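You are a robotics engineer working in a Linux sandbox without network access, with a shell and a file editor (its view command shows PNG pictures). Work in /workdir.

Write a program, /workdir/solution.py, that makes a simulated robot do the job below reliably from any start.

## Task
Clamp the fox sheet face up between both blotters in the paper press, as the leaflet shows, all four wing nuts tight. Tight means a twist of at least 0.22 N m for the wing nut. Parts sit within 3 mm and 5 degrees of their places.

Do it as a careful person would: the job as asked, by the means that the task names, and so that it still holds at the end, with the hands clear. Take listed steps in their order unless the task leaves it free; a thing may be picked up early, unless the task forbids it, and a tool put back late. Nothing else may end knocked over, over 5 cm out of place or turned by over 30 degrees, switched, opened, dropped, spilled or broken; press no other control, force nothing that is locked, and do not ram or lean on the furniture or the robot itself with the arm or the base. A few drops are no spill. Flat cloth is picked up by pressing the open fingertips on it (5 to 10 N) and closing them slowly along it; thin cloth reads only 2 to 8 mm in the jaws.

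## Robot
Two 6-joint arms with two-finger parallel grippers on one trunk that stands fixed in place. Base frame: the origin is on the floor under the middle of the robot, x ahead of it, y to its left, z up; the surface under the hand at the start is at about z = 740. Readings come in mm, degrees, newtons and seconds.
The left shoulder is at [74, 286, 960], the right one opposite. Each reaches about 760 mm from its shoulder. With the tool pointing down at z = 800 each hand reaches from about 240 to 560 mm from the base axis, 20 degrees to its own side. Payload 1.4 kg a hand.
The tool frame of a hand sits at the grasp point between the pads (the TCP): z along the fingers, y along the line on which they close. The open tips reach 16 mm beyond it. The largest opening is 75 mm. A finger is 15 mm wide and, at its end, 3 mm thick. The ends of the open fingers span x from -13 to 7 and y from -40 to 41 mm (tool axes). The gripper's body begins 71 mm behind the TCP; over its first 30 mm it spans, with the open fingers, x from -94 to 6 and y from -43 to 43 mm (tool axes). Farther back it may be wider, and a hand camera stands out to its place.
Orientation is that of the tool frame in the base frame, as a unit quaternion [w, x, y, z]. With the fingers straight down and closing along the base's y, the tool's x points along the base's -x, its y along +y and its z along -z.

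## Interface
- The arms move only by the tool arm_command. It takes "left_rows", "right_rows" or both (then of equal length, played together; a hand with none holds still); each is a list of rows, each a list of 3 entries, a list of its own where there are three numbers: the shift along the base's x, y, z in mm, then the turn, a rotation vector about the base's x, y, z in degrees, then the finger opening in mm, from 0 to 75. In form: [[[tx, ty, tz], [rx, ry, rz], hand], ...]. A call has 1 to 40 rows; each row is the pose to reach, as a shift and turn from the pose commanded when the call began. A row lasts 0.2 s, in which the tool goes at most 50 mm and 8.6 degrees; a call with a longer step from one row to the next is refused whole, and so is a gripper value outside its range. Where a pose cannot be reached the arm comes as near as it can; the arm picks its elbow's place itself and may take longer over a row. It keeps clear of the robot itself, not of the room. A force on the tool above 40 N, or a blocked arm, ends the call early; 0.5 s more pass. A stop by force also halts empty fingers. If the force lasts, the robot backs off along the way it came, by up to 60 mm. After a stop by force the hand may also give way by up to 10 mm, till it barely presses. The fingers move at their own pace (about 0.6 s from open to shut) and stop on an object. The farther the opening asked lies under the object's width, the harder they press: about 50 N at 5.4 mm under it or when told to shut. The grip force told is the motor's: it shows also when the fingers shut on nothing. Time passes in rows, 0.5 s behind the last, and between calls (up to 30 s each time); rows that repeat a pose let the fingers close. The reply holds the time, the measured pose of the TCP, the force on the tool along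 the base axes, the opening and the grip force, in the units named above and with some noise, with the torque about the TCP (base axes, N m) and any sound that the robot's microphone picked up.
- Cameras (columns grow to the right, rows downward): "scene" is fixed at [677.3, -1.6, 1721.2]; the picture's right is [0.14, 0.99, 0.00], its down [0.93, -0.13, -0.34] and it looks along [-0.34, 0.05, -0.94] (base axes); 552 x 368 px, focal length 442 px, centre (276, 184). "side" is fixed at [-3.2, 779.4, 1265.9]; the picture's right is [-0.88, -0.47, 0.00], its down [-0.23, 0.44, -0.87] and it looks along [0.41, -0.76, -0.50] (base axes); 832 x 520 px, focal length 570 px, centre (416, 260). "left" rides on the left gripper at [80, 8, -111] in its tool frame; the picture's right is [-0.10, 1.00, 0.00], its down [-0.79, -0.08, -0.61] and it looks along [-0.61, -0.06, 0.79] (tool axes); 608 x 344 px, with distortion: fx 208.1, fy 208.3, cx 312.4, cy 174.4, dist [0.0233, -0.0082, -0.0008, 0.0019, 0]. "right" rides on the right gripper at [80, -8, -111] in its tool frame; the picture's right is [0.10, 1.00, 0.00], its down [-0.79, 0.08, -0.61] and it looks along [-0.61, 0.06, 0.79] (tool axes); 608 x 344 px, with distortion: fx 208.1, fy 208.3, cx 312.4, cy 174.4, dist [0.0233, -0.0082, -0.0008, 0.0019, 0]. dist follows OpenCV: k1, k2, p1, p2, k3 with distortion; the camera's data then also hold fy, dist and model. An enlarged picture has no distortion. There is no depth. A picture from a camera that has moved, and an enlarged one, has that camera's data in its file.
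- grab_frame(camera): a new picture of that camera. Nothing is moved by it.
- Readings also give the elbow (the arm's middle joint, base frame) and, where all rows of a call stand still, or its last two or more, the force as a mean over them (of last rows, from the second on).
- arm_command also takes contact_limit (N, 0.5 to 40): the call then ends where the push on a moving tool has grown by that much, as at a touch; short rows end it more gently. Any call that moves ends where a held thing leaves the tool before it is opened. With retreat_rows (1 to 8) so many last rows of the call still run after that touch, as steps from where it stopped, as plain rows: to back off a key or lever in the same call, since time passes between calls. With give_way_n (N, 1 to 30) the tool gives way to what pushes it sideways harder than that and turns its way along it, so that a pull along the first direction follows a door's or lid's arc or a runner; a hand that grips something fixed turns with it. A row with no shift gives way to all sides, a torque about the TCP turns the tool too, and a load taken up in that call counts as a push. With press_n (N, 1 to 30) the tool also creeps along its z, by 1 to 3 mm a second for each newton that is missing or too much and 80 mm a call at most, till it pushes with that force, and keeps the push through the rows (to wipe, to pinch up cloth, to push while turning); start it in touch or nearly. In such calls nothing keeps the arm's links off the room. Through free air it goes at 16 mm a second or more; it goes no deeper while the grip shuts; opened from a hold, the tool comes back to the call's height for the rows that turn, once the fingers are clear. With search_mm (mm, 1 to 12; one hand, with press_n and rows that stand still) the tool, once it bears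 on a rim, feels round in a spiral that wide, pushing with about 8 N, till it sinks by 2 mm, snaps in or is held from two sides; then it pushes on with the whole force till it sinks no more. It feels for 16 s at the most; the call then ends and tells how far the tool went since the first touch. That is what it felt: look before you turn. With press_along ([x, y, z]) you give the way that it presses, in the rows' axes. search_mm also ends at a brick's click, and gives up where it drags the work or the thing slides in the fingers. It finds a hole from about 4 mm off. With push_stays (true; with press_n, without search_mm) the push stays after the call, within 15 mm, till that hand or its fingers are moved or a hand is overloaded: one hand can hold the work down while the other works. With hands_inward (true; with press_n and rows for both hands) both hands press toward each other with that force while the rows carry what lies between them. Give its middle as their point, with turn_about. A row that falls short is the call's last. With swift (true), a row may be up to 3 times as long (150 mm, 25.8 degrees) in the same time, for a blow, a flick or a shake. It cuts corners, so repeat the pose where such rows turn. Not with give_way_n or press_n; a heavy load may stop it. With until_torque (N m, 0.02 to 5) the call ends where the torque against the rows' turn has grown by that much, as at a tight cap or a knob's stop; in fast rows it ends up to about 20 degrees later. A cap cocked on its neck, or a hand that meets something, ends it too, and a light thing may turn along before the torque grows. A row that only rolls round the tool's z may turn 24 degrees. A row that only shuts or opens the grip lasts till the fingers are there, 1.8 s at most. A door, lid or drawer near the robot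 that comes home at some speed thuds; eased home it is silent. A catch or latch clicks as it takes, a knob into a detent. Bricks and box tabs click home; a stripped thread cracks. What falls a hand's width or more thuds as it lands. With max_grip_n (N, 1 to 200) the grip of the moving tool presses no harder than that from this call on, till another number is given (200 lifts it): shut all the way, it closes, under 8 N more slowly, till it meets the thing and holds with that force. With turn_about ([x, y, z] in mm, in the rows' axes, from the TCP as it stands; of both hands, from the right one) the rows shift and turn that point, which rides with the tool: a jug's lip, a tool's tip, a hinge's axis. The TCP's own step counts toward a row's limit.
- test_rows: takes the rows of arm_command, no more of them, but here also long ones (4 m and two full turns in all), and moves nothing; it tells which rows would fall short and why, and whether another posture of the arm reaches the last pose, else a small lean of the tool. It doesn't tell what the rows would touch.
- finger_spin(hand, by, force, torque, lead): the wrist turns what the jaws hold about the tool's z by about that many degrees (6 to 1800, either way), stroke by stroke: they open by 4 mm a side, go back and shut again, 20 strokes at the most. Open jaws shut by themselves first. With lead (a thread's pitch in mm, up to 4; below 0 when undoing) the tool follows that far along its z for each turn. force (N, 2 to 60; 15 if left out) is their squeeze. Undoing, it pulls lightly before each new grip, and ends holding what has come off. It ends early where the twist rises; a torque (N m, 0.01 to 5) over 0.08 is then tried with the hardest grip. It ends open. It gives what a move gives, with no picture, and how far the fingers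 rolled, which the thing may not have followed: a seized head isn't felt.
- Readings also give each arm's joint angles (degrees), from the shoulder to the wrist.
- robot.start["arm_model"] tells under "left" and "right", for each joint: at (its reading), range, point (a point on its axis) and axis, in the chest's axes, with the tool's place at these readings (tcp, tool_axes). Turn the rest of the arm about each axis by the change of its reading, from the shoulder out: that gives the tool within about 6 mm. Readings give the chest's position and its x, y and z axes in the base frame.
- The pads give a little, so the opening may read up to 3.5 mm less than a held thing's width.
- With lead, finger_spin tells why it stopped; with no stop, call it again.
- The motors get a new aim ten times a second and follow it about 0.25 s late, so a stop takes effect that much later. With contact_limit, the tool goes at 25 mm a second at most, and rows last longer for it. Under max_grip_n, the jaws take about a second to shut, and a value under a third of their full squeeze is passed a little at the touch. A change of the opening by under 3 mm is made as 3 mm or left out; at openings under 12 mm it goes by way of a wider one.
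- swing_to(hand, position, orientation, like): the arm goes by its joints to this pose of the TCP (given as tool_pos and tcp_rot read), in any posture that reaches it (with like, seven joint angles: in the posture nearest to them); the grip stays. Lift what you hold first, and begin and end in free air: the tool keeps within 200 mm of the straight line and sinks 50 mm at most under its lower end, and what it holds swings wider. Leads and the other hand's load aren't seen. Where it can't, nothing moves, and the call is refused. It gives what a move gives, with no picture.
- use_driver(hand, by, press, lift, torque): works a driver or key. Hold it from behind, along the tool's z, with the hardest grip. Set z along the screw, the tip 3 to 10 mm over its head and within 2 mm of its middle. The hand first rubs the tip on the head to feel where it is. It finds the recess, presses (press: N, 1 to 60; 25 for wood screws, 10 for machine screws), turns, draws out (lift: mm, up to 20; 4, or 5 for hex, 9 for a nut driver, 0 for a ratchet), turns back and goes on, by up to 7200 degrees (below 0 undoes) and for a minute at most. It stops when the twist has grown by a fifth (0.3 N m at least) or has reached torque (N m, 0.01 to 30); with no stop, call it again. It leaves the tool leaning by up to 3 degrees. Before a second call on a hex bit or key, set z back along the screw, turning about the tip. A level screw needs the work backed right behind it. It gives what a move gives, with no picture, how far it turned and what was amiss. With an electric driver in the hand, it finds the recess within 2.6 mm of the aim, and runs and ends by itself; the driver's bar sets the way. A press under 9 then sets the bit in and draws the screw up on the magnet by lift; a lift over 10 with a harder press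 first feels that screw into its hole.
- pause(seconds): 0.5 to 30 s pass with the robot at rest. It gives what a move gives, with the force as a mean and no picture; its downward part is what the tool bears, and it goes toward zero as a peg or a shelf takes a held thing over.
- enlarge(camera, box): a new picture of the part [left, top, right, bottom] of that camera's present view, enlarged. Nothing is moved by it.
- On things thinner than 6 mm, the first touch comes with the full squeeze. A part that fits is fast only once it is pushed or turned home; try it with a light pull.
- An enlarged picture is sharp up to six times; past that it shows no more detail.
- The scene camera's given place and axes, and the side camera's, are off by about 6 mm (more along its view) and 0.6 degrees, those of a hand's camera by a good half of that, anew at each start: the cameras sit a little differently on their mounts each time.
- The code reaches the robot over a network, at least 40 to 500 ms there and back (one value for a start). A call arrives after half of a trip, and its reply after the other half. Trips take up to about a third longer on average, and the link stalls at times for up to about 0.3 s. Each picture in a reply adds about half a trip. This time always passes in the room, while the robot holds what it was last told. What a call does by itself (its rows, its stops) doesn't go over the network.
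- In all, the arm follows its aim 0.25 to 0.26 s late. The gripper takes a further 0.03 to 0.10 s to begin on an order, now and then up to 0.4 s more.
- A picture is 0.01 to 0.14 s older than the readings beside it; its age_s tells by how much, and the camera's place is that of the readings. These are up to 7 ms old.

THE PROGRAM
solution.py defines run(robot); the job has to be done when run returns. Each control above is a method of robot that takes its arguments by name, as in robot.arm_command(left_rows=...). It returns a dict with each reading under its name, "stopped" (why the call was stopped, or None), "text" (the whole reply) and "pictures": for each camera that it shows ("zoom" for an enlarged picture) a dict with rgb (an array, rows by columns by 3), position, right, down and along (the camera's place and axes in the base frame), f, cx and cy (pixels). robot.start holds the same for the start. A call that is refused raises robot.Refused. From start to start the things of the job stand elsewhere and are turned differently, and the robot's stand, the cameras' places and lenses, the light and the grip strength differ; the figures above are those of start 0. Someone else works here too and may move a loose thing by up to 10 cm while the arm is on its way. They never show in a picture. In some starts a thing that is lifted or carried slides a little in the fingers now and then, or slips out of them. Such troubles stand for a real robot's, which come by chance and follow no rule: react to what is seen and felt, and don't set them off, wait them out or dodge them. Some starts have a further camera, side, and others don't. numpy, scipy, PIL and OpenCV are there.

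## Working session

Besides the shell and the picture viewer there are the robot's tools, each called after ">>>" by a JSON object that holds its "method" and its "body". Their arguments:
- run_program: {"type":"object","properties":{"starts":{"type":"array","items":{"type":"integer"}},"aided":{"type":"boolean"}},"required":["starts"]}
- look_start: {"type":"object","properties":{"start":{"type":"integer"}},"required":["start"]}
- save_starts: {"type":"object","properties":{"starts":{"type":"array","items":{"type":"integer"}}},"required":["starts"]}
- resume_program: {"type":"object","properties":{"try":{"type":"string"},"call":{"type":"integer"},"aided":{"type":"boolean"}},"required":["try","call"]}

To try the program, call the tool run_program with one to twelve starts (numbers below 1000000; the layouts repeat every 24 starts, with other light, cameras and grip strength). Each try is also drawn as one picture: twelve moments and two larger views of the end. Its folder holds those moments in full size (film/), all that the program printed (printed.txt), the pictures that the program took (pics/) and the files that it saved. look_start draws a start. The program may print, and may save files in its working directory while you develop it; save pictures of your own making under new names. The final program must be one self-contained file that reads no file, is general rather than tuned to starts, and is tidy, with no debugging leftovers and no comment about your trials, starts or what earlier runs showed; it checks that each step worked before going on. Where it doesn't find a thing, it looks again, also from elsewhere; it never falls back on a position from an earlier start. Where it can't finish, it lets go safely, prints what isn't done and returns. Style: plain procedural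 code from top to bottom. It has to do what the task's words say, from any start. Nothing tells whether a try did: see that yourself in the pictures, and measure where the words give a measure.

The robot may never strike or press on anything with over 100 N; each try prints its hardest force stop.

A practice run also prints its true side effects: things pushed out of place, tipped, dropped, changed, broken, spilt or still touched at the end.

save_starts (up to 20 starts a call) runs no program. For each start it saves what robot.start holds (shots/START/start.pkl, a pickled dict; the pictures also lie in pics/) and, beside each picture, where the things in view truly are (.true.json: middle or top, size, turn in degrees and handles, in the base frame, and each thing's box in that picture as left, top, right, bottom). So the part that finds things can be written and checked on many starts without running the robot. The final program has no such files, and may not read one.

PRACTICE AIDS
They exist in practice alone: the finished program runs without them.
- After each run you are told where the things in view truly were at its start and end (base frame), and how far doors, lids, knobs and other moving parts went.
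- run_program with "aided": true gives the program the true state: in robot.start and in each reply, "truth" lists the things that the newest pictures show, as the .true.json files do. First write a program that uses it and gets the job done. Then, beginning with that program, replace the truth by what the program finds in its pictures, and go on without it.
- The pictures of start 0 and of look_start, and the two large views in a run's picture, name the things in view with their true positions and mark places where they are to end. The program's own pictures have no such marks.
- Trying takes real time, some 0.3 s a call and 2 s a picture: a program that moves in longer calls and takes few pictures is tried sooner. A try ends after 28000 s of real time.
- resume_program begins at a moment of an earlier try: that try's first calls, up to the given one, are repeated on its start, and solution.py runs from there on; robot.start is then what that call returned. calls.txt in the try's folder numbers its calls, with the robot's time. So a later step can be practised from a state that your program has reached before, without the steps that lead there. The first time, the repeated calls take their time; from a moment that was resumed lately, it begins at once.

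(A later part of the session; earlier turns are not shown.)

>>> {"method": "run_program", "body": {"starts": [120,121,122,123,124,125,126,127,128,129,130,131]}}

```text
start 120: the program ran to its end; ended at 1880 s after 1071 calls; force stops 0; side effects: none; picture: runs/065_start120/film.png
truly, at the start (base frame, mm): press base middle [503.0, 34.0, 776.0], turned -87.0 degrees; blotter middle [483.0, -158.0, 815.0], turned 90.0 degrees; fox sheet middle [483.0, -111.0, 805.0], turned -90.0 degrees; blotter middle [483.0, -208.0, 815.0], turned 90.0 degrees; press plate middle [469.0, 273.0, 767.0], turned -3.0 degrees; spacer washer middle [349.0, 74.0, 752.0], turned 48.0 degrees; spacer washer middle [344.0, 22.0, 752.0], turned -143.0 degrees; spacer washer middle [281.0, 168.0, 752.0], turned 123.0 degrees; spacer washer middle [295.0, 432.0, 752.0], turned 133.0 degrees; wing nut middle [342.0, -73.0, 756.0], turned 87.0 degrees; wing nut middle [326.0, -122.0, 758.0], turned 175.0 degrees; wing nut middle [326.0, -184.0, 758.0], turned -170.0 degrees; wing nut middle [326.0, -246.0, 758.0], turned -155.0 degrees; press drawing board middle [438.0, 100.0, 744.0], turned -90.0 degrees; sheet holder middle [483.0, -160.0, 762.0], turned -90.0 degrees; leaflet middle [749.0, 77.0, 873.0], turned -93.0 degrees
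truly, at the end (base frame, mm): press base middle [506.0, 34.0, 776.0], turned -87.0 degrees; blotter middle [505.0, 36.0, 771.0], turned -90.0 degrees; fox sheet middle [506.0, 35.0, 772.0], turned -88.0 degrees; blotter middle [506.0, 34.0, 774.0], turned -88.0 degrees; press plate middle [506.0, 35.0, 794.0], turned -87.0 degrees; spacer washer middle [600.0, 115.0, 791.0], turned 37.0 degrees; spacer washer middle [413.0, -46.0, 791.0], turned -47.0 degrees; spacer washer middle [405.0, 104.0, 791.0], turned 161.0 degrees; spacer washer middle [607.0, -35.0, 791.0], turned 45.0 degrees; wing nut middle [404.0, 104.0, 805.0], turned -137.0 degrees; wing nut middle [600.0, 114.0, 805.0], turned -125.0 degrees; wing nut middle [608.0, -36.0, 805.0], turned -143.0 degrees; wing nut middle [412.0, -46.0, 805.0], turned -60.0 degrees; folded shirt middle [403.0, -645.0, 771.0], turned -89.0 degrees
The press is loaded and its four nuts are tight.

start 121: the program ran to its end; ended at 2243 s after 1355 calls; force stops 0; side effects: none; picture: runs/065_start121/film.png
truly, at the start (base frame, mm): press base middle [508.0, 200.0, 776.0], turned -90.0 degrees; blotter middle [533.0, -58.0, 815.0], turned 90.0 degrees; fox sheet middle [533.0, -11.0, 805.0], turned -90.0 degrees; blotter middle [533.0, -108.0, 815.0], turned 90.0 degrees; press plate middle [523.0, 455.0, 767.0], turned -90.0 degrees; spacer washer middle [474.0, 327.0, 752.0], turned 33.0 degrees; spacer washer middle [334.0, 592.0, 752.0], turned -153.0 degrees; spacer washer middle [395.0, 600.0, 749.0], turned 162.0 degrees; spacer washer middle [375.0, 382.0, 752.0], turned -25.0 degrees; wing nut middle [376.0, 40.0, 758.0], turned 160.0 degrees; wing nut middle [370.0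, -1.0, 756.0], turned 19.0 degrees; wing nut middle [376.0, -84.0, 758.0], turned -170.0 degrees; wing nut middle [387.0, -160.0, 756.0], turned 90.0 degrees; folded shirt middle [453.0, -545.0, 771.0], turned -89.0 degrees; folded shirt middle [463.0, -541.0, 750.0], turned -91.0 degrees
truly, at the end (base frame, mm): press base middle [437.0, 245.0, 776.0], turned -81.0 degrees; blotter middle [438.0, 246.0, 771.0], turned -83.0 degrees; fox sheet middle [439.0, 245.0, 772.0], turned -82.0 degrees; blotter middle [438.0, 245.0, 774.0], turned -82.0 degrees; press plate middle [437.0, 246.0, 794.0], turned -82.0 degrees; spacer washer middle [352.0, 157.0, 791.0], turned -84.0 degrees; spacer washer middle [523.0, 334.0, 791.0], turned 167.0 degrees; spacer washer middle [546.0, 186.0, 791.0], turned 60.0 degrees; spacer washer middle [330.0, 305.0, 791.0], turned -43.0 degrees; wing nut middle [352.0, 157.0, 805.0], turned -140.0 degrees; wing nut middle [329.0, 305.0, 805.0], turned 109.0 degrees; wing nut middle [523.0, 334.0, 805.0], turned -133.0 degrees; wing nut middle [546.0, 186.0, 805.0], turned -154.0 degrees
A part shifted in the fingers as it was set down.
Not done: tightening the nuts, looking at the press, sliding the press back to its place (a nut does not stand on its stud as it should).

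start 122: the program ran to its end; ended at 2010 s after 1193 calls; force stops 0; side effects: none; picture: runs/065_start122/film.png
truly, at the start (base frame, mm): press base middle [508.0, 200.0, 776.0], turned -90.0 degrees; blotter middle [533.0, -58.0, 815.0], turned 90.0 degrees; fox sheet middle [533.0, -11.0, 805.0], turned -90.0 degrees; blotter middle [533.0, -108.0, 815.0], turned 90.0 degrees; press plate middle [539.0, 542.0, 767.0], turned 0.0 degrees; spacer washer middle [341.0, 211.0, 752.0], turned 87.0 degrees; spacer washer middle [355.0, 321.0, 752.0], turned -81.0 degrees; spacer washer middle [375.0, 427.0, 752.0], turned 71.0 degrees; spacer washer middle [332.0, 544.0, 752.0], turned -70.0 degrees; wing nut middle [377.0, 20.0, 756.0], turned 148.0 degrees; wing nut middle [376.0, -22.0, 758.0], turned 175.0 degrees; wing nut middle [369.0, -100.0, 756.0], turned 14.0 degrees; wing nut middle [376.0, -146.0, 758.0], turned -155.0 degrees; press drawing board middle [488.0, 200.0, 744.0], turned -90.0 degrees; sheet holder middle [533.0, -60.0, 762.0], turned -90.0 degrees
truly, at the end (base frame, mm): press base middle [514.0, 203.0, 775.0], turned -92.0 degrees; blotter middle [514.0, 204.0, 770.0], turned -92.0 degrees; fox sheet middle [513.0, 201.0, 771.0], turned -92.0 degrees; blotter middle [514.0, 203.0, 773.0], turned -93.0 degrees; press plate middle [513.0, 204.0, 793.0], turned -92.0 degrees; spacer washer middle [417.0, 281.0, 789.0], turned 82.0 degrees; spacer washer middle [413.0, 131.0, 789.0], turned 156.0 degrees; spacer washer middle [610.0, 126.0, 791.0], turned 28.0 degrees; spacer washer middle [613.0, 275.0, 791.0], turned -73.0 degrees; wing nut middle [413.0, 131.0, 803.0], turned 20.0 degrees; wing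 nut middle [613.0, 276.0, 805.0], turned -110.0 degrees; wing nut middle [609.0, 126.0, 805.0], turned 43.0 degrees; wing nut middle [418.0, 281.0, 803.0], turned -124.0 degrees; folded shirt middle [453.0, -545.0, 771.0], turned -89.0 degrees
The press is loaded and its four nuts are tight.

start 123: the program ran to its end; ended at 1724 s after 1763 calls; force stops 0; side effects: none; picture: runs/065_start123/film.png
truly, at the start (base frame, mm): press base middle [558.0, 150.0, 776.0], turned -90.0 degrees; blotter middle [583.0, -108.0, 815.0], turned 90.0 degrees; fox sheet middle [583.0, -61.0, 805.0], turned -90.0 degrees; blotter middle [583.0, -158.0, 815.0], turned 90.0 degrees; press plate middle [597.0, 409.0, 767.0], turned -86.0 degrees; spacer washer middle [384.0, 523.0, 752.0], turned -89.0 degrees; spacer washer middle [381.0, 188.0, 752.0], turned 137.0 degrees; spacer washer middle [374.0, 273.0, 750.0], turned 17.0 degrees; spacer washer middle [536.0, 539.0, 752.0], turned 101.0 degrees; wing nut middle [426.0, -10.0, 758.0], turned 160.0 degrees; wing nut middle [438.0, -86.0, 756.0], turned 70.0 degrees; wing nut middle [441.0, -143.0, 756.0], turned -55.0 degrees; wing nut middle [426.0, -196.0, 758.0], turned -155.0 degrees; sheet holder middle [583.0, -110.0, 762.0], turned -90.0 degrees; press drawing board middle [538.0, 150.0, 744.0], turned -90.0 degrees
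truly, at the end (base frame, mm): press base middle [558.0, 150.0, 776.0], turned -90.0 degrees; blotter middle [559.0, 150.0, 771.0], turned -90.0 degrees; fox sheet middle [558.0, 150.0, 772.0], turned -90.0 degrees; blotter middle [559.0, 150.0, 774.0], turned -89.0 degrees; press plate middle [557.0, 150.0, 794.0], turned -90.0 degrees; spacer washer middle [460.0, 76.0, 791.0], turned -139.0 degrees; spacer washer middle [427.0, 418.0, 760.0], turned -137.0 degrees; spacer washer middle [430.0, 420.0, 752.0], turned 41.0 degrees; spacer washer middle [460.0, 226.0, 791.0], turned 57.0 degrees; wing nut middle [426.0, -10.0, 758.0], turned 160.0 degrees; wing nut middle [438.0, -84.0, 756.0], turned 70.0 degrees; wing nut middle [443.0, -145.0, 756.0], turned -55.0 degrees; wing nut middle [426.0, -196.0, 758.0], turned -155.0 degrees
Not done: putting on the washers, putting on the nuts, tightening the nuts, looking at the press, sliding the press back to its place (no hand can move a loose part to a better place).

start 124: the program ran to its end; ended at 1979 s after 1152 calls; force stops 0; side effects: none; picture: runs/065_start124/film.png
truly, at the start (base frame, mm): press base middle [508.0, 150.0, 776.0], turned -90.0 degrees; blotter middle [533.0, -108.0, 815.0], turned 90.0 degrees; fox sheet middle [533.0, -61.0, 805.0], turned -90.0 degrees; blotter middle [533.0, -158.0, 815.0], turned 90.0 degrees; press plate middle [533.0, 407.0, 767.0], turned 83.0 degrees; spacer washer middle [339.0, 289.0, 752.0], turned -62.0 degrees; spacer washer middle [377.0, 518.0, 752.0], turned 159.0 degrees; spacer washer middle [324.0, 164.0, 750.0], turned -43.0 degrees; spacer washer middle [608.0, 272.0, 752.0], turned 99.0 degrees; wing nut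 middle [376.0, -10.0, 758.0], turned 160.0 degrees; wing nut middle [376.0, -72.0, 758.0], turned 175.0 degrees; wing nut middle [376.0, -134.0, 758.0], turned -170.0 degrees; wing nut middle [376.0, -196.0, 758.0], turned -155.0 degrees; press drawing board middle [488.0, 150.0, 744.0], turned -90.0 degrees; sheet holder middle [533.0, -110.0, 762.0], turned -90.0 degrees
truly, at the end (base frame, mm): press base middle [511.0, 152.0, 775.0], turned -91.0 degrees; blotter middle [511.0, 152.0, 770.0], turned -91.0 degrees; fox sheet middle [512.0, 151.0, 771.0], turned -91.0 degrees; blotter middle [512.0, 151.0, 773.0], turned -91.0 degrees; press plate middle [510.0, 151.0, 793.0], turned 89.0 degrees; spacer washer middle [411.0, 78.0, 789.0], turned -98.0 degrees; spacer washer middle [414.0, 228.0, 789.0], turned 110.0 degrees; spacer washer middle [608.0, 226.0, 791.0], turned -8.0 degrees; spacer washer middle [607.0, 76.0, 791.0], turned -40.0 degrees; wing nut middle [411.0, 78.0, 803.0], turned -142.0 degrees; wing nut middle [609.0, 226.0, 805.0], turned -114.0 degrees; wing nut middle [413.0, 228.0, 803.0], turned -125.0 degrees; wing nut middle [607.0, 76.0, 805.0], turned -133.0 degrees
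The press is loaded and its four nuts are tight.

start 125: the program ran to its end; ended at 2009 s after 1127 calls; force stops 0; side effects: none; picture: runs/065_start125/film.png
truly, at the start (base frame, mm): press base middle [560.0, 167.0, 776.0], turned -91.0 degrees; blotter middle [583.0, -58.0, 815.0], turned 90.0 degrees; fox sheet middle [583.0, -11.0, 805.0], turned -90.0 degrees; blotter middle [583.0, -108.0, 815.0], turned 90.0 degrees; press plate middle [584.0, 480.0, 767.0], turned -96.0 degrees; spacer washer middle [385.0, 338.0, 752.0], turned 45.0 degrees; spacer washer middle [393.0, 550.0, 752.0], turned -98.0 degrees; spacer washer middle [392.0, 230.0, 752.0], turned 52.0 degrees; spacer washer middle [422.0, 598.0, 750.0], turned 114.0 degrees; wing nut middle [426.0, 40.0, 758.0], turned 160.0 degrees; wing nut middle [426.0, -22.0, 758.0], turned 175.0 degrees; wing nut middle [426.0, -84.0, 758.0], turned -170.0 degrees; wing nut middle [426.0, -146.0, 758.0], turned -155.0 degrees; press drawing board middle [538.0, 200.0, 744.0], turned -90.0 degrees; folded shirt middle [503.0, -544.0, 771.0], turned -89.0 degrees; folded shirt middle [513.0, -540.0, 750.0], turned -91.0 degrees
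truly, at the end (base frame, mm): press base middle [566.0, 170.0, 775.0], turned -92.0 degrees; blotter middle [567.0, 171.0, 770.0], turned -92.0 degrees; fox sheet middle [566.0, 172.0, 771.0], turned -92.0 degrees; blotter middle [566.0, 170.0, 773.0], turned -91.0 degrees; press plate middle [565.0, 171.0, 793.0], turned -92.0 degrees; spacer washer middle [465.0, 99.0, 789.0], turned -3.0 degrees; spacer washer middle [665.0, 242.0, 791.0], turned -139.0 degrees; spacer washer middle [470.0, 249.0, 789.0], turned 39.0 degrees; spacer washer middle [660.0, 93.0, 791.0], turned -27.0 degrees; wing nut middle [465.0, 99.0, 803.0], turned -157.0 degrees; wing nut middle [666.0, 242.0, 805.0], turned -129.0 degrees; wing nut middle [470.0, 249.0, 803.0], turned -117.0 degrees; wing nut middle [661.0, 92.0, 805.0], turned -152.0 degrees
The press is loaded and its four nuts are tight.

start 126: the program ran to its end; ended at 2118 s after 1118 calls; force stops 0; side effects: none; picture: runs/065_start126/film.png
truly, at the start (base frame, mm): press base middle [508.0, 0.0, 776.0], turned -90.0 degrees; blotter middle [533.0, -258.0, 815.0], turned 90.0 degrees; fox sheet middle [533.0, -211.0, 805.0], turned -90.0 degrees; blotter middle [533.0, -308.0, 815.0], turned 90.0 degrees; press plate middle [523.0, 255.0, 767.0], turned -90.0 degrees; spacer washer middle [344.0, 128.0, 752.0], turned 7.0 degrees; spacer washer middle [440.0, 132.0, 752.0], turned 25.0 degrees; spacer washer middle [504.0, 379.0, 752.0], turned -63.0 degrees; spacer washer middle [360.0, 392.0, 752.0], turned -139.0 degrees; wing nut middle [394.0, -150.0, 756.0], turned -165.0 degrees; wing nut middle [376.0, -222.0, 758.0], turned 175.0 degrees; wing nut middle [376.0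, -284.0, 758.0], turned -170.0 degrees; wing nut middle [376.0, -346.0, 758.0], turned -155.0 degrees; sheet holder middle [533.0, -260.0, 762.0], turned -90.0 degrees; press drawing board middle [488.0, 0.0, 744.0], turned -90.0 degrees
truly, at the end (base frame, mm): press base middle [509.0, 1.0, 775.0], turned -92.0 degrees; blotter middle [507.0, -1.0, 770.0], turned -92.0 degrees; fox sheet middle [509.0, -1.0, 771.0], turned -94.0 degrees; blotter middle [510.0, -1.0, 773.0], turned -92.0 degrees; press plate middle [508.0, 1.0, 793.0], turned -92.0 degrees; spacer washer middle [408.0, -71.0, 789.0], turned -13.0 degrees; spacer washer middle [413.0, 79.0, 789.0], turned -87.0 degrees; spacer washer middle [603.0, -77.0, 791.0], turned -103.0 degrees; spacer washer middle [609.0, 72.0, 791.0], turned -160.0 degrees; wing nut middle [609.0, 72.0, 805.0], turned 88.0 degrees; wing nut middle [413.0, 80.0, 803.0], turned -145.0 degrees; wing nut middle [603.0, -78.0, 805.0], turned -154.0 degrees; wing nut middle [407.0, -70.0, 803.0], turned -75.0 degrees
The press is loaded and its four nuts are tight.

start 127: the program ran to its end; ended at 2097 s after 1291 calls; force stops 0; side effects: none; picture: runs/065_start127/film.png
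truly, at the start (base frame, mm): press base middle [508.0, 100.0, 776.0], turned -90.0 degrees; blotter middle [533.0, -158.0, 815.0], turned 90.0 degrees; fox sheet middle [533.0, -111.0, 805.0], turned -90.0 degrees; blotter middle [533.0, -208.0, 815.0], turned 90.0 degrees; press plate middle [523.0, 355.0, 767.0], turned -90.0 degrees; spacer washer middle [374.0, 312.0, 752.0], turned 1.0 degrees; spacer washer middle [324.0, 112.0, 750.0], turned 152.0 degrees; spacer washer middle [345.0, 413.0, 752.0], turned -150.0 degrees; spacer washer middle [440.0, 502.0, 749.0], turned 115.0 degrees; wing nut middle [376.0, -60.0, 758.0], turned 160.0 degrees; wing nut middle [376.0, -122.0, 758.0], turned 175.0 degrees; wing nut middle [365.0, -194.0, 756.0], turned -120.0 degrees; wing nut middle [364.0, -241.0, 756.0], turned -21.0 degrees; press drawing board middle [488.0, 100.0, 744.0], turned -90.0 degrees; sheet holder middle [533.0, -160.0, 762.0], turned -90.0 degrees
truly, at the end (base frame, mm): press base middle [512.0, 102.0, 775.0], turned -91.0 degrees; blotter middle [512.0, 103.0, 770.0], turned -90.0 degrees; fox sheet middle [511.0, 102.0, 771.0], turned -91.0 degrees; blotter middle [512.0, 101.0, 773.0], turned -89.0 degrees; press plate middle [510.0, 102.0, 793.0], turned -91.0 degrees; spacer washer middle [413.0, 28.0, 789.0], turned -44.0 degrees; spacer washer middle [610.0, 176.0, 791.0], turned -136.0 degrees; spacer washer middle [414.0, 177.0, 789.0], turned 170.0 degrees; spacer washer middle [608.0, 26.0, 791.0], turned 5.0 degrees; wing nut middle [610.0, 176.0, 805.0], turned -132.0 degrees; wing nut middle [413.0, 28.0, 803.0], turned -33.0 degrees; wing nut middle [414.0, 178.0, 803.0], turned -114.0 degrees; wing nut middle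 [609.0, 26.0, 805.0], turned 45.0 degrees
A part shifted in the fingers as it was set down.
A part shifted in the fingers as it was set down.
The press is loaded and its four nuts are tight.

start 128: the program ran to its end; ended at 2064 s after 1195 calls; force stops 0; side effects: none; picture: runs/065_start128/film.png
truly, at the start (base frame, mm): press base middle [558.0, 200.0, 776.0], turned -90.0 degrees; blotter middle [583.0, -58.0, 815.0], turned 90.0 degrees; fox sheet middle [583.0, -11.0, 805.0], turned -90.0 degrees; blotter middle [583.0, -108.0, 815.0], turned 90.0 degrees; press plate middle [573.0, 455.0, 767.0], turned -90.0 degrees; spacer washer middle [413.0, 586.0, 752.0], turned -165.0 degrees; spacer washer middle [395.0, 281.0, 752.0], turned 165.0 degrees; spacer washer middle [489.0, 329.0, 752.0], turned 115.0 degrees; spacer washer middle [382.0, 440.0, 752.0], turned 9.0 degrees; wing nut middle [405.0, 55.0, 756.0], turned 138.0 degrees; wing nut middle [412.0, -34.0, 756.0], turned 92.0 degrees; wing nut middle [426.0, -84.0, 758.0], turned -170.0 degrees; wing nut middle [426.0, -146.0, 758.0], turned -155.0 degrees; press drawing board middle [538.0, 200.0, 744.0], turned -90.0 degrees; folded shirt middle [503.0, -545.0, 771.0], turned -89.0 degrees; folded shirt middle [513.0, -541.0, 750.0], turned -91.0 degrees
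truly, at the end (base frame, mm): press base middle [561.0, 201.0, 775.0], turned -91.0 degrees; blotter middle [561.0, 201.0, 770.0], turned -91.0 degrees; fox sheet middle [561.0, 207.0, 771.0], turned -89.0 degrees; blotter middle [562.0, 204.0, 773.0], turned -92.0 degrees; press plate middle [560.0, 202.0, 793.0], turned -91.0 degrees; spacer washer middle [656.0, 125.0, 791.0], turned 147.0 degrees; spacer washer middle [461.0, 129.0, 789.0], turned 44.0 degrees; spacer washer middle [464.0, 279.0, 789.0], turned 32.0 degrees; spacer washer middle [659.0, 275.0, 791.0], turned -5.0 degrees; wing nut middle [657.0, 125.0, 805.0], turned -152.0 degrees; wing nut middle [463.0, 278.0, 803.0], turned -77.0 degrees; wing nut middle [659.0, 275.0, 805.0], turned -160.0 degrees; wing nut middle [461.0, 128.0, 803.0], turned 41.0 degrees
A part shifted in the fingers as it was set down.
The press is loaded and its four nuts are tight.

start 129: the program ran to its end; ended at 2016 s after 1203 calls; force stops 0; side effects: none; picture: runs/065_start129/film.png
truly, at the start (base frame, mm): press base middle [508.0, 100.0, 776.0], turned -90.0 degrees; blotter middle [533.0, -158.0, 815.0], turned 90.0 degrees; fox sheet middle [533.0, -111.0, 805.0], turned -90.0 degrees; blotter middle [533.0, -208.0, 815.0], turned 90.0 degrees; press plate middle [523.0, 355.0, 767.0], turned -90.0 degrees; spacer washer middle [341.0, 387.0, 752.0], turned 169.0 degrees; spacer washer middle [358.0, 223.0, 752.0], turned 139.0 degrees; spacer washer middle [415.0, 476.0, 752.0], turned 172.0 degrees; spacer washer middle [322.0, 489.0, 749.0], turned 23.0 degrees; wing nut middle [376.0, -60.0, 758.0], turned 160.0 degrees; wing nut middle [376.0, -122.0, 758.0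], turned 175.0 degrees; wing nut middle [376.0, -184.0, 758.0], turned -170.0 degrees; wing nut middle [376.0, -246.0, 758.0], turned -155.0 degrees; sheet holder middle [533.0, -160.0, 762.0], turned -90.0 degrees; press drawing board middle [488.0, 100.0, 744.0], turned -90.0 degrees
truly, at the end (base frame, mm): press base middle [511.0, 99.0, 776.0], turned -91.0 degrees; blotter middle [511.0, 98.0, 771.0], turned -91.0 degrees; fox sheet middle [512.0, 98.0, 772.0], turned -91.0 degrees; blotter middle [512.0, 98.0, 774.0], turned -88.0 degrees; press plate middle [510.0, 100.0, 794.0], turned -91.0 degrees; spacer washer middle [609.0, 172.0, 791.0], turned 130.0 degrees; spacer washer middle [412.0, 26.0, 791.0], turned 137.0 degrees; spacer washer middle [415.0, 175.0, 791.0], turned 125.0 degrees; spacer washer middle [607.0, 22.0, 791.0], turned 7.0 degrees; wing nut middle [608.0, 22.0, 805.0], turned -152.0 degrees; wing nut middle [610.0, 172.0, 805.0], turned -137.0 degrees; wing nut middle [412.0, 26.0, 805.0], turned -113.0 degrees; wing nut middle [414.0, 175.0, 805.0], turned -97.0 degrees
The press is loaded and its four nuts are tight.

start 130: the program ran to its end; ended at 2131 s after 1288 calls; force stops 0; side effects: none; picture: runs/065_start130/film.png
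truly, at the start (base frame, mm): press base middle [558.0, 200.0, 776.0], turned -90.0 degrees; blotter middle [583.0, -58.0, 815.0], turned 90.0 degrees; fox sheet middle [583.0, -11.0, 805.0], turned -90.0 degrees; blotter middle [583.0, -108.0, 815.0], turned 90.0 degrees; press plate middle [507.0, 597.0, 767.0], turned -2.0 degrees; spacer washer middle [435.0, 426.0, 752.0], turned 26.0 degrees; spacer washer middle [407.0, 242.0, 752.0], turned 39.0 degrees; spacer washer middle [373.0, 381.0, 749.0], turned -172.0 degrees; spacer washer middle [372.0, 490.0, 749.0], turned 143.0 degrees; wing nut middle [425.0, 49.0, 756.0], turned -112.0 degrees; wing nut middle [426.0, -22.0, 758.0], turned 175.0 degrees; wing nut middle [426.0, -84.0, 758.0], turned -170.0 degrees; wing nut middle [426.0, -146.0, 758.0], turned -155.0 degrees; folded shirt middle [503.0, -545.0, 771.0], turned -89.0 degrees; folded shirt middle [513.0, -541.0, 750.0], turned -91.0 degrees; press drawing board middle [538.0, 200.0, 744.0], turned -90.0 degrees
truly, at the end (base frame, mm): press base middle [558.0, 203.0, 775.0], turned -91.0 degrees; blotter middle [558.0, 202.0, 770.0], turned -91.0 degrees; fox sheet middle [559.0, 201.0, 771.0], turned -92.0 degrees; blotter middle [560.0, 201.0, 773.0], turned -91.0 degrees; press plate middle [559.0, 202.0, 793.0], turned -91.0 degrees; spacer washer middle [459.0, 129.0, 788.0], turned -23.0 degrees; spacer washer middle [461.0, 278.0, 788.0], turned 38.0 degrees; spacer washer middle [657.0, 276.0, 791.0], turned -173.0 degrees; spacer washer middle [655.0, 126.0, 791.0], turned -158.0 degrees; wing nut middle [461.0, 279.0, 803.0], turned -102.0 degrees; wing nut middle [459.0, 129.0, 802.0], turned -156.0 degrees; wing nut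 middle [655.0, 127.0, 805.0], turned -118.0 degrees; wing nut middle [657.0, 277.0, 805.0], turned -80.0 degrees
The press is loaded and its four nuts are tight.

start 131: the program ran to its end; ended at 2520 s after 1477 calls; force stops 0; side effects: none; picture: runs/065_start131/film.png
truly, at the start (base frame, mm): press base middle [458.0, 0.0, 776.0], turned -90.0 degrees; blotter middle [483.0, -258.0, 815.0], turned 90.0 degrees; fox sheet middle [483.0, -211.0, 805.0], turned -90.0 degrees; blotter middle [483.0, -308.0, 815.0], turned 90.0 degrees; press plate middle [470.0, 355.0, 767.0], turned 163.0 degrees; spacer washer middle [340.0, 150.0, 752.0], turned 110.0 degrees; spacer washer middle [274.0, 48.0, 750.0], turned -38.0 degrees; spacer washer middle [497.0, 171.0, 752.0], turned 154.0 degrees; spacer washer middle [273.0, 106.0, 750.0], turned 154.0 degrees; wing nut middle [326.0, -160.0, 758.0], turned 160.0 degrees; wing nut middle [326.0, -222.0, 758.0], turned 175.0 degrees; wing nut middle [320.0, -295.0, 756.0], turned -64.0 degrees; wing nut middle [326.0, -346.0, 758.0], turned -155.0 degrees; press drawing board middle [438.0, 0.0, 744.0], turned -90.0 degrees; sheet holder middle [483.0, -260.0, 762.0], turned -90.0 degrees
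truly, at the end (base frame, mm): press base middle [461.0, 1.0, 776.0], turned -90.0 degrees; blotter middle [462.0, 1.0, 771.0], turned -89.0 degrees; fox sheet middle [462.0, 1.0, 772.0], turned -90.0 degrees; blotter middle [463.0, 0.0, 774.0], turned -89.0 degrees; press plate middle [462.0, 0.0, 794.0], turned 90.0 degrees; spacer washer middle [363.0, 76.0, 791.0], turned 50.0 degrees; spacer washer middle [559.0, 76.0, 791.0], turned -147.0 degrees; spacer washer middle [363.0, -75.0, 790.0], turned 124.0 degrees; spacer washer middle [559.0, -74.0, 791.0], turned 96.0 degrees; wing nut middle [559.0, 76.0, 805.0], turned 10.0 degrees; wing nut middle [363.0, 76.0, 805.0], turned 43.0 degrees; wing nut middle [559.0, -74.0, 805.0], turned 95.0 degrees; wing nut middle [363.0, -74.0, 805.0], turned 128.0 degrees
The press is loaded and its four nuts are tight.
```

```bash
cd /workdir; ls runs/065_start128 runs/065_start128/film; ls runs/065_start128/pics | wc -l; ls runs/065_start128/pics | head -8; head -c 1500 runs/065_start128/calls.txt; df -h /workdir | tail -1
```

```text
runs/065_start128:
calls.txt
film
film.png
pics
printed.txt
solution.py

runs/065_start128/film:
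00_0s.png
01_49s.png
02_99s.png
03_188s.png
04_296s.png
05_459s.png
06_675s.png
07_837s.png
08_1034s.png
09_1356s.png
10_1680s.png
11_2064s.png
592
000_left.json
000_left.png
000_right.json
000_right.png
000_scene.json
000_scene.png
000_side.json
000_side.png
1 0.8 s swing_to
2 4.0 s arm_command
3 4.9 s swing_to
4 8.0 s arm_command
5 8.2 s enlarge
6 9.0 s enlarge
7 9.6 s enlarge
8 9.9 s enlarge
9 10.2 s enlarge
10 10.9 s enlarge
11 11.5 s enlarge
12 12.3 s enlarge
13 12.6 s enlarge
14 13.0 s enlarge
15 13.4 s enlarge
16 13.7 s enlarge
17 14.1 s enlarge
18 14.4 s enlarge
19 14.6 s enlarge
20 15.1 s enlarge
21 15.6 s enlarge
22 16.1 s enlarge
23 16.5 s enlarge
24 16.8 s enlarge
25 17.2 s enlarge
26 17.6 s enlarge
27 18.9 s swing_to
28 25.1 s arm_command
29 26.2 s pause
30 26.4 s enlarge
31 27.5 s swing_to
32 31.2 s arm_command
33 32.4 s pause
34 32.6 s enlarge
35 33.6 s swing_to
36 36.0 s arm_command
37 37.2 s pause
38 37.4 s enlarge
39 38.4 s swing_to
40 40.5 s arm_command
41 41.6 s pause
42 41.9 s enlarge
43 42.9 s swing_to
44 46.1 s arm_command
45 47.3 s pause
46 47.4 s enlarge
47 48.9 s swing_to
48 52.8 s arm_command
49 53.7 s swing_to
50 59.6 s arm_command
51 60.8 s pause
52 61.0 s enlarge
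53 62.1 s swing_to
54 63.9 s arm_command
55 65.1 s pause
56 65.3 s enlarge
57 66.3 s swing_to
58 68.6 s arm_command
59 69.8 s pause
60 70.0 s enlarge
61 71.0 s swing_to
62 72.7 s arm_command
63 73.9 s pause
64 74.1 s enlarge
65 75.1 s swing_to
66 77.1 s arm_command
67 78.2 s pause
68 78.4 s enlarge
69 79.7 s swing_to
70 82.1 s arm_command
71 82.2 s enlarge
72 83.6 s arm_command
73 84.5 s arm_command
74 85.4 s arm_command
75 87.5 s arm_command
76 88.4 s arm_command
77 89.3 s arm_command
78 90.3 s arm_command
79 92.2 s arm_command
80 93.1 s swi/dev/vda        252G   44G   38G  54% /
```

View /workdir/runs/065_start128/film.png

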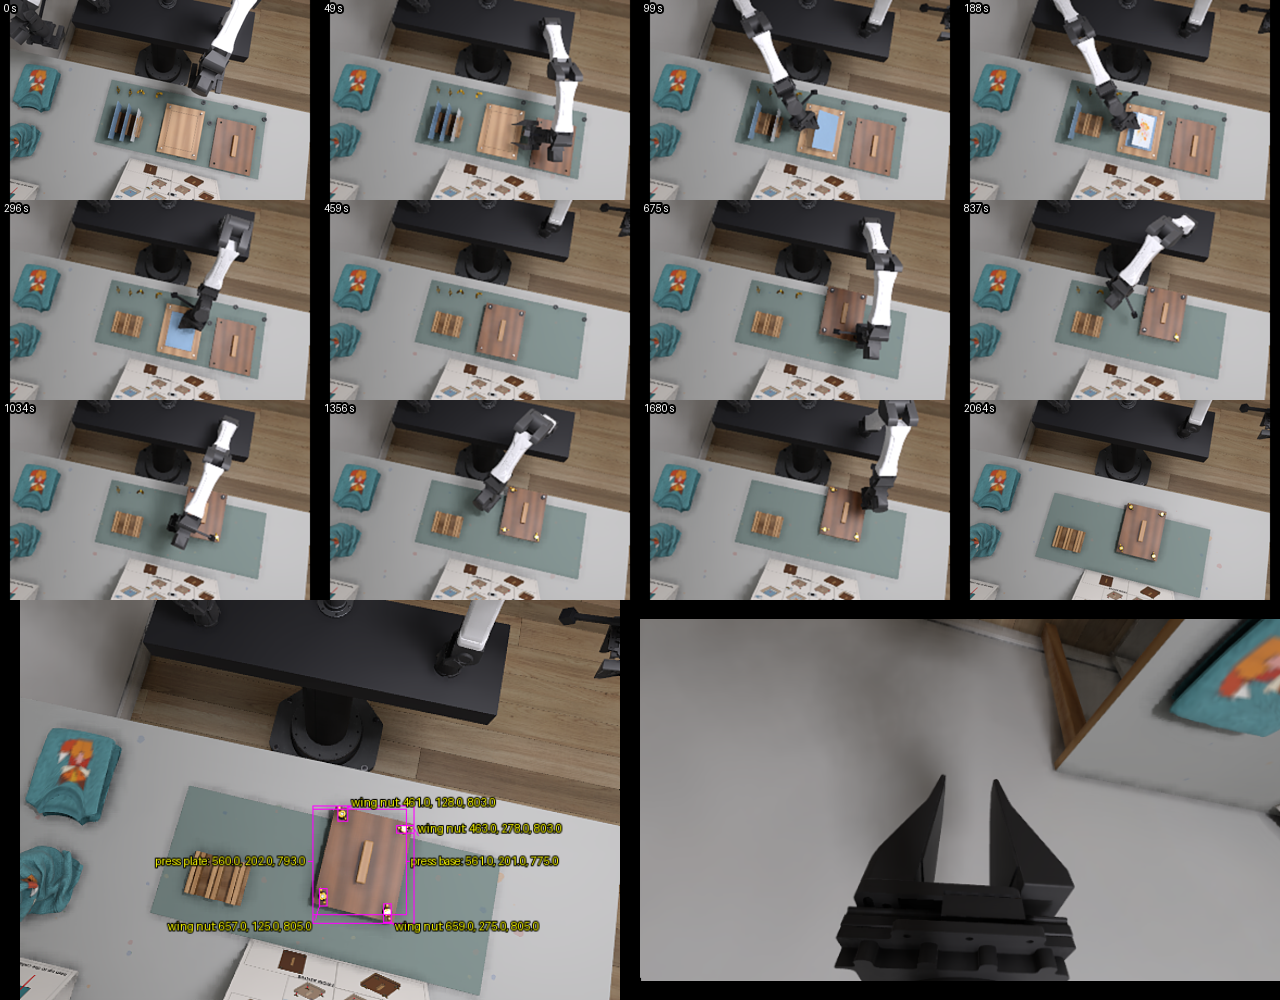

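```bash
cd /workdir && ls runs/065_start128/pics | grep png | sed -n 30,130p | tr '\n' ' '; cat runs/065_start128/pics/$(ls runs/065_start128/pics | grep json | sed -n 40p); awk '$2>95 && $2<470 {printf "%s:%s:%s ", $1,int($2),substr($4,1,1)}' runs/065_start128/calls.txt; cat mm.py
```

```text
048_zoom.png 053_zoom.png 061_zoom.png 066_zoom.png 070_zoom.png 075_zoom.png 080_zoom.png 083_zoom.png 098_zoom.png 099_zoom.png 1004_zoom.png 1008_zoom.png 1014_zoom.png 1019_zoom.png 1028_zoom.png 1032_zoom.png 1039_zoom.png 1043_zoom.png 1049_zoom.png 104_zoom.png 1053_zoom.png 105_zoom.png 1060_zoom.png 1064_zoom.png 1071_zoom.png 1075_zoom.png 1082_zoom.png 1086_zoom.png 1092_zoom.png 1096_zoom.png 1103_zoom.png 1107_zoom.png 1113_zoom.png 1117_zoom.png 1127_zoom.png 1131_zoom.png 1138_zoom.png 1142_zoom.png 1149_zoom.png 1153_zoom.png 1159_zoom.png 1163_zoom.png 1171_zoom.png 1175_zoom.png 117_zoom.png 1185_zoom.png 1189_zoom.png 118_zoom.png 1190_zoom.png 1202_zoom.png 1206_zoom.png 1212_zoom.png 1216_zoom.png 1222_zoom.png 1226_zoom.png 1227_zoom.png 1233_zoom.png 1237_zoom.png 1238_zoom.png 1239_zoom.png 1240_zoom.png 1241_zoom.png 1242_zoom.png 1243_zoom.png 1244_zoom.png 1247_zoom.png 1264_zoom.png 126_zoom.png 129_zoom.png 131_zoom.png 133_zoom.png 135_zoom.png 137_zoom.png 140_zoom.png 147_zoom.png 148_zoom.png 152_zoom.png 162_zoom.png 163_zoom.png 168_zoom.png 169_zoom.png 179_zoom.png 180_zoom.png 188_zoom.png 190_zoom.png 192_zoom.png 195_zoom.png 197_zoom.png 199_zoom.png 201_zoom.png 203_zoom.png 210_zoom.png 211_zoom.png 212_zoom.png 213_zoom.png 217_zoom.png 226_zoom.png 228_zoom.png 233_zoom.png 234_zoom.png 243_zoom.png {"position": [379.1, 311.5, 902.8], "right": [0.96, -0.2718, 0.0673], "down": [-0.2168, -0.5696, 0.7928], "along": [-0.1771, -0.7756, -0.6058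], "f": 591.7, "cx": 298.9, "cy": 218.9, "age_s": 0.1}81:98:a 82:99:e 83:99:e 84:100:a 85:101:a 86:102:a 87:103:a 88:103:e 89:104:e 90:106:a 91:108:a 92:109:a 93:111:a 94:112:a 95:115:a 96:116:s 97:123:a 98:123:e 99:123:e 100:127:s 101:131:a 102:133:a 103:135:a 104:137:a 105:138:a 106:138:e 107:141:a 108:141:e 109:142:a 110:143:e 111:144:a 112:144:e 113:145:a 114:146:e 115:147:a 116:147:e 117:148:a 118:149:e 119:151:a 120:154:a 121:156:a 122:157:s 123:161:a 124:161:e 125:162:e 126:163:s 127:168:a 128:169:e 129:170:a 130:172:a 131:173:a 132:173:a 133:175:a 134:176:a 135:177:s 136:181:a 137:181:e 138:181:e 139:182:a 140:183:a 141:184:a 142:185:a 143:185:e 144:186:e 145:187:a 146:189:a 147:190:a 148:191:a 149:194:a 150:195:s 151:202:a 152:202:e 153:202:e 154:206:s 155:213:a 156:214:a 157:216:a 158:218:a 159:219:a 160:219:e 161:221:a 162:221:e 163:222:a 164:223:e 165:225:a 166:225:e 167:226:a 168:226:e 169:228:a 170:228:e 171:230:a 172:230:e 173:232:a 174:232:e 175:233:a 176:236:a 177:238:a 178:239:s 179:246:a 180:246:e 181:246:e 182:246:e 183:247:e 184:248:s 185:253:a 186:253:e 187:255:a 188:256:a 189:258:a 190:259:a 191:260:a 192:262:a 193:263:s 194:266:a 195:266:e 196:266:e 197:268:a 198:268:a 199:269:a 200:270:a 201:270:e 202:271:e 203:272:a 204:274:a 205:275:a 206:277:a 207:280:a 208:281:s 209:287:a 210:287:e 211:288:e 212:291:s 213:296:a 214:297:a 215:299:a 216:301:a 217:302:a 218:302:e 219:303:a 220:303:e 221:304:a 222:305:e 223:306:a 224:306:e 225:307:a 226:307:e 227:308:a 228:309:e 229:310:a 230:310:e 231:312:a 232:314:a 233:316:a 234:317:s 235:321:a 236:321:e 237:322:e 238:323:s 239:327:a 240:327:e 241:328:a 242:330:a 243:331:a 244:334:a 245:334:e 246:335:s 247:339:a 248:339:e 249:341:a 250:341:e 251:342:a 252:343:a 253:343:e 254:345:a 255:349:a 256:352:a 257:355:a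 258:356:a 259:359:a 260:361:a 261:363:a 262:365:a 263:368:a 264:368:e 265:369:a 266:370:a 267:372:a 268:373:s 269:377:a 270:377:e 271:378:e 272:378:e 273:378:e 274:379:e 275:379:e 276:379:e 277:380:e 278:380:e 279:380:e 280:381:e 281:381:e 282:382:e 283:382:e 284:383:e 285:383:e 286:383:e 287:384:e 288:384:e 289:385:e 290:385:e 291:386:e 292:386:e 293:387:e 294:390:s 295:394:a 296:394:e 297:395:a 298:396:a 299:397:a 300:398:a 301:399:a 302:399:e 303:401:a 304:402:a 305:403:a 306:404:a 307:405:a 308:406:s 309:410:a 310:410:e 311:412:a 312:413:a 313:413:e 314:416:a 315:418:a 316:419:a 317:420:a 318:421:e 319:424:s 320:428:a 321:428:e 322:429:a 323:430:a 324:431:a 325:431:e 326:433:a 327:434:a 328:435:a 329:437:a 330:438:s 331:441:a 332:441:e 333:443:a 334:444:a 335:444:e 336:447:a 337:449:a 338:450:a 339:452:a 340:452:e 341:455:s 342:459:a 343:459:e 344:460:e 345:460:e 346:460:e 347:460:e 348:461:e 349:461:e 350:461:e 351:462:e 352:462:e 353:462:e 354:463:e 355:464:e 356:464:e 357:467:s import sys,cv2,numpy as np
# usage: mm.py ncols scale files...
nc=int(sys.argv[1]); sc=float(sys.argv[2])
ims=[]
for f in sys.argv[3:]:
    im=cv2.imread(f)
    if im is None: print('missing',f); continue
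    if sc!=1: im=cv2.resize(im,None,fx=sc,fy=sc,interpolation=cv2.INTER_AREA if sc<1 else cv2.INTER_CUBIC)
    cv2.putText(im,f.split('/')[-1][:-4],(3,14),0,0.45,(0,255,255),1); ims.append(im)
H=max(i.shape[0] for i in ims);W=max(i.shape[1] for i in ims)
ims=[cv2.copyMakeBorder(i,0,H-i.shape[0],0,W-i.shape[1],0) for i in ims]
while len(ims)%nc: ims.append(ims[0]*0)
cv2.imwrite('/workdir/pics/m.png',np.vstack([np.hstack(ims[i:i+nc]) for i in range(0,len(ims),nc)]))
```

```bash
cd /workdir && P=runs/065_start128/pics; ls $P | grep png | sed 's/_zoom.png//' | sort -n | awk '$1>200 && $1<300' | tr '\n' ' '; python3 mm.py 3 0.8 $P/{212,243}_zoom.png $(ls $P | grep png | sed 's/_zoom.png//' | sort -n | awk -v p=$P '$1>243 && $1<272 {print p"/"$1"_zoom.png"}' | head -10)
```

```text
201 203 210 211 212 213 217 226 228 233 234 243 244 252 254 256 258 260 262 264 271 272 275 281 284 286 289 
```

View /workdir/pics/m.png

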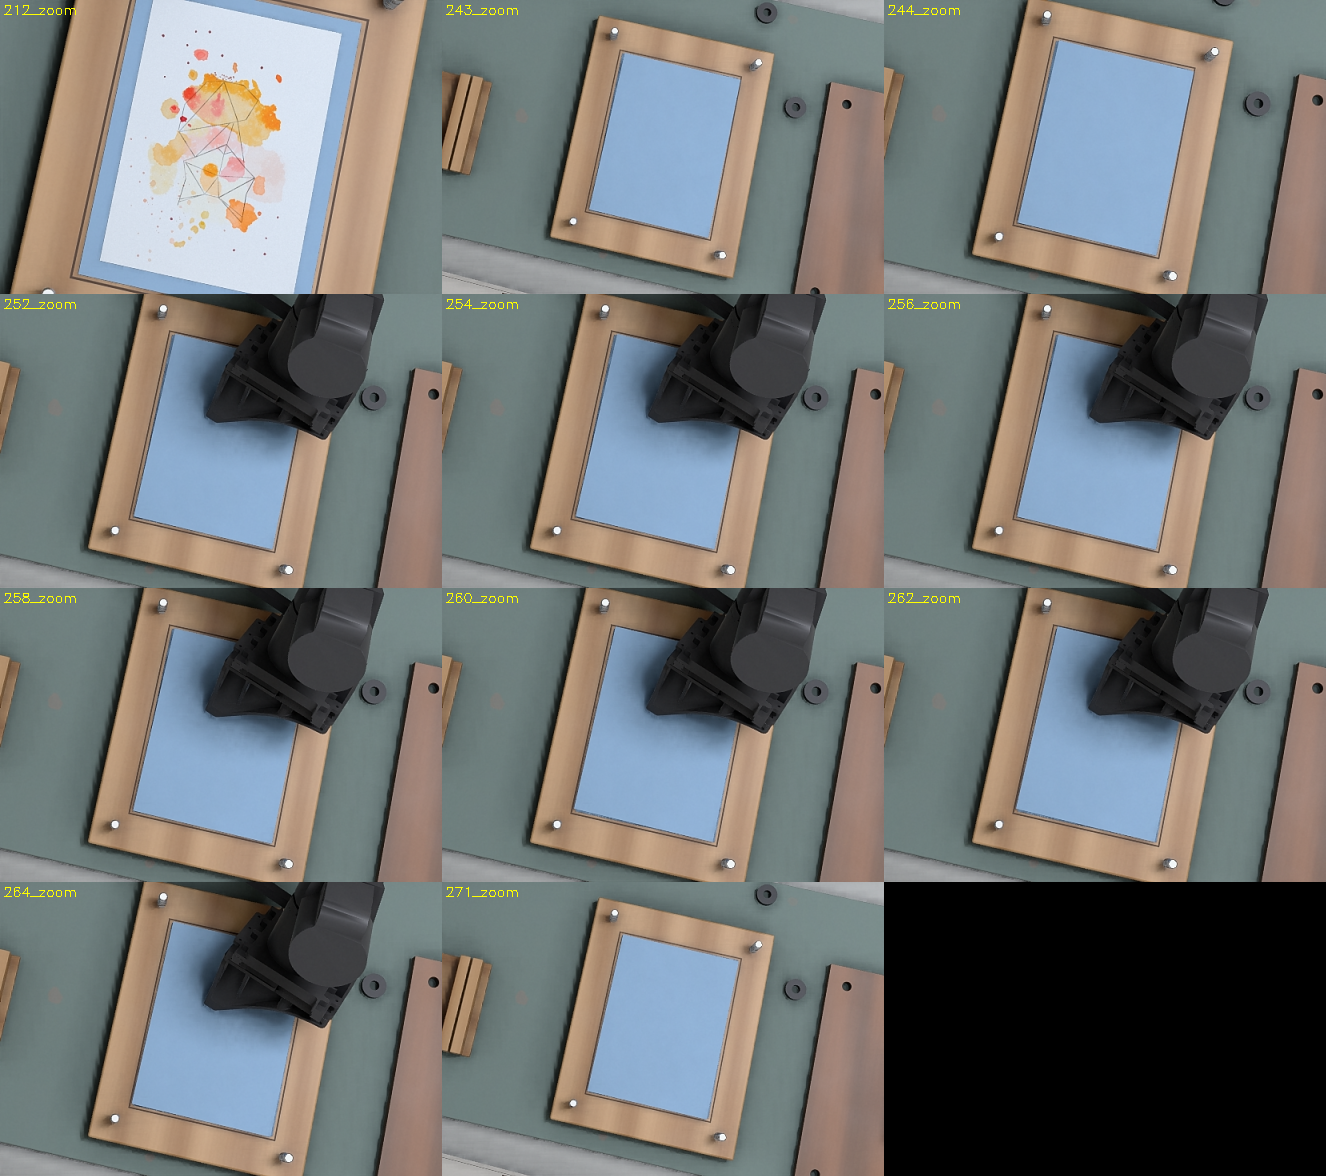

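```bash
cd /workdir && cat > peek.py <<'EOF'
import numpy as np
def run(robot):
    r=robot.grab_frame(camera='scene')
    T=r.get('truth') or robot.start['truth']
    b=[t for t in T if t['name']=='press base'][0]
    print('base',b['centre'],b['yaw'],b.get('tilt'))
    for t in T:
        if t['name'] in('blotter','fox sheet','press plate'): print(t['name'],np.subtract(t['centre'],b['centre']).tolist(),t['yaw']-b['yaw'],t.get('tilt'))
EOF
cp peek.py solution.py; awk '$1>356 && $1<520 {printf "%s:%s:%s ", $1,int($2),substr($4,1,1)}' runs/065_start128/calls.txt
```

```text
357:467:s 358:471:a 359:471:e 360:473:a 361:474:a 362:477:a 363:479:a 364:481:a 365:483:a 366:484:a 367:486:a 368:487:a 369:489:a 370:490:a 371:492:a 372:493:s 373:496:a 374:497:e 375:498:s 376:501:a 377:501:e 378:503:a 379:503:e 380:504:a 381:505:a 382:506:a 383:507:a 384:509:a 385:510:s 386:512:a 387:512:e 388:514:a 389:515:a 390:515:e 391:516:a 392:516:e 393:519:a 394:520:a 395:523:a 396:524:a 397:525:a 398:526:a 399:526:e 400:529:a 401:530:a 402:531:a 403:533:a 404:533:e 405:534:s 406:537:a 407:537:e 408:538:a 409:539:e 410:540:a 411:541:a 412:542:a 413:543:a 414:545:a 415:546:s 416:549:a 417:549:e 418:551:a 419:552:a 420:552:e 421:553:a 422:554:a 423:555:a 424:556:a 425:557:a 426:558:e 427:560:a 428:561:a 429:564:a 430:564:a 431:566:a 432:567:a 433:568:a 434:569:a 435:570:a 436:571:a 437:571:e 438:573:a 439:575:a 440:576:a 441:577:a 442:578:e 443:579:s 444:582:a 445:582:e 446:583:a 447:584:a 448:585:a 449:585:a 450:586:a 451:587:a 452:588:a 453:589:e 454:591:a 455:591:a 456:593:a 457:594:a 458:595:a 459:596:s 460:599:a 461:600:e 462:602:a 463:603:a 464:604:a 465:605:a 466:605:e 467:606:a 468:607:e 469:609:a 470:616:a 471:619:a 472:619:a 473:621:a 474:621:e 475:627:a 476:628:a 477:629:a 478:630:a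 479:636:a 480:638:a 481:644:a 482:645:a 483:645:a 484:646:a 485:648:a 486:653:a 487:654:a 488:660:a 489:661:a 490:662:a 491:668:a 492:669:a 493:674:a 494:676:a 495:681:a 496:683:a 497:688:a 498:689:a 499:690:a 500:696:a 501:698:a 502:703:a 503:705:a 504:710:a 505:711:a 506:717:a 507:718:a 508:724:a 509:725:a 510:725:e 511:731:a 512:732:a 513:738:a 514:739:a 515:745:a 516:746:a 517:747:a 518:753:a 519:754:a 
```

>>> {"method": "resume_program", "body": {"try": "065_start128", "call": 209, "aided": true}}

```text
start 128: the program ran to its end; ended at 288 s after 1 calls; force stops 0; side effects: none; picture: runs/066_start128/film.png
truly, at the start (base frame, mm): press base middle [558.0, 200.0, 776.0], turned -90.0 degrees; blotter middle [583.0, -58.0, 815.0], turned 90.0 degrees; fox sheet middle [583.0, -11.0, 805.0], turned -90.0 degrees; blotter middle [583.0, -108.0, 815.0], turned 90.0 degrees; press plate middle [573.0, 455.0, 767.0], turned -90.0 degrees; spacer washer middle [413.0, 586.0, 752.0], turned -165.0 degrees; spacer washer middle [395.0, 281.0, 752.0], turned 165.0 degrees; spacer washer middle [489.0, 329.0, 752.0], turned 115.0 degrees; spacer washer middle [382.0, 440.0, 752.0], turned 9.0 degrees; wing nut middle [405.0, 55.0, 756.0], turned 138.0 degrees; wing nut middle [412.0, -34.0, 756.0], turned 92.0 degrees; wing nut middle [426.0, -84.0, 758.0], turned -170.0 degrees; wing nut middle [426.0, -146.0, 758.0], turned -155.0 degrees; press drawing board middle [538.0, 200.0, 744.0], turned -90.0 degrees; folded shirt middle [503.0, -545.0, 771.0], turned -89.0 degrees; folded shirt middle [513.0, -541.0, 750.0], turned -91.0 degrees
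truly, at the end (base frame, mm): press base middle [558.0, 200.0, 776.0], turned -90.0 degrees; blotter middle [558.0, 200.0, 771.0], turned -90.0 degrees; fox sheet middle [559.0, 206.0, 772.0], turned -88.0 degrees; blotter middle [558.0, 201.0, 774.0], turned -91.0 degrees; press plate middle [573.0, 455.0, 767.0], turned -90.0 degrees; spacer washer middle [413.0, 586.0, 752.0], turned -165.0 degrees; spacer washer middle [395.0, 281.0, 752.0], turned 165.0 degrees; spacer washer middle [489.0, 329.0, 752.0], turned 115.0 degrees; spacer washer middle [382.0, 440.0, 752.0], turned 9.0 degrees; wing nut middle [407.0, 54.0, 756.0], turned 138.0 degrees; wing nut middle [412.0, -36.0, 756.0], turned 92.0 degrees; wing nut middle [426.0, -84.0, 758.0], turned -170.0 degrees; wing nut middle [426.0, -146.0, 758.0], turned -155.0 degrees
base [558.0, 200.0, 776.0] -90.0 0
blotter [0.0, 0.0, -5.0] 0.0 0
fox sheet [1.0, 6.0, -4.0] 2.0 0
blotter [0.0, 1.0, -2.0] -1.0 0
press plate [15.0, 255.0, -9.0] 0.0 0
```

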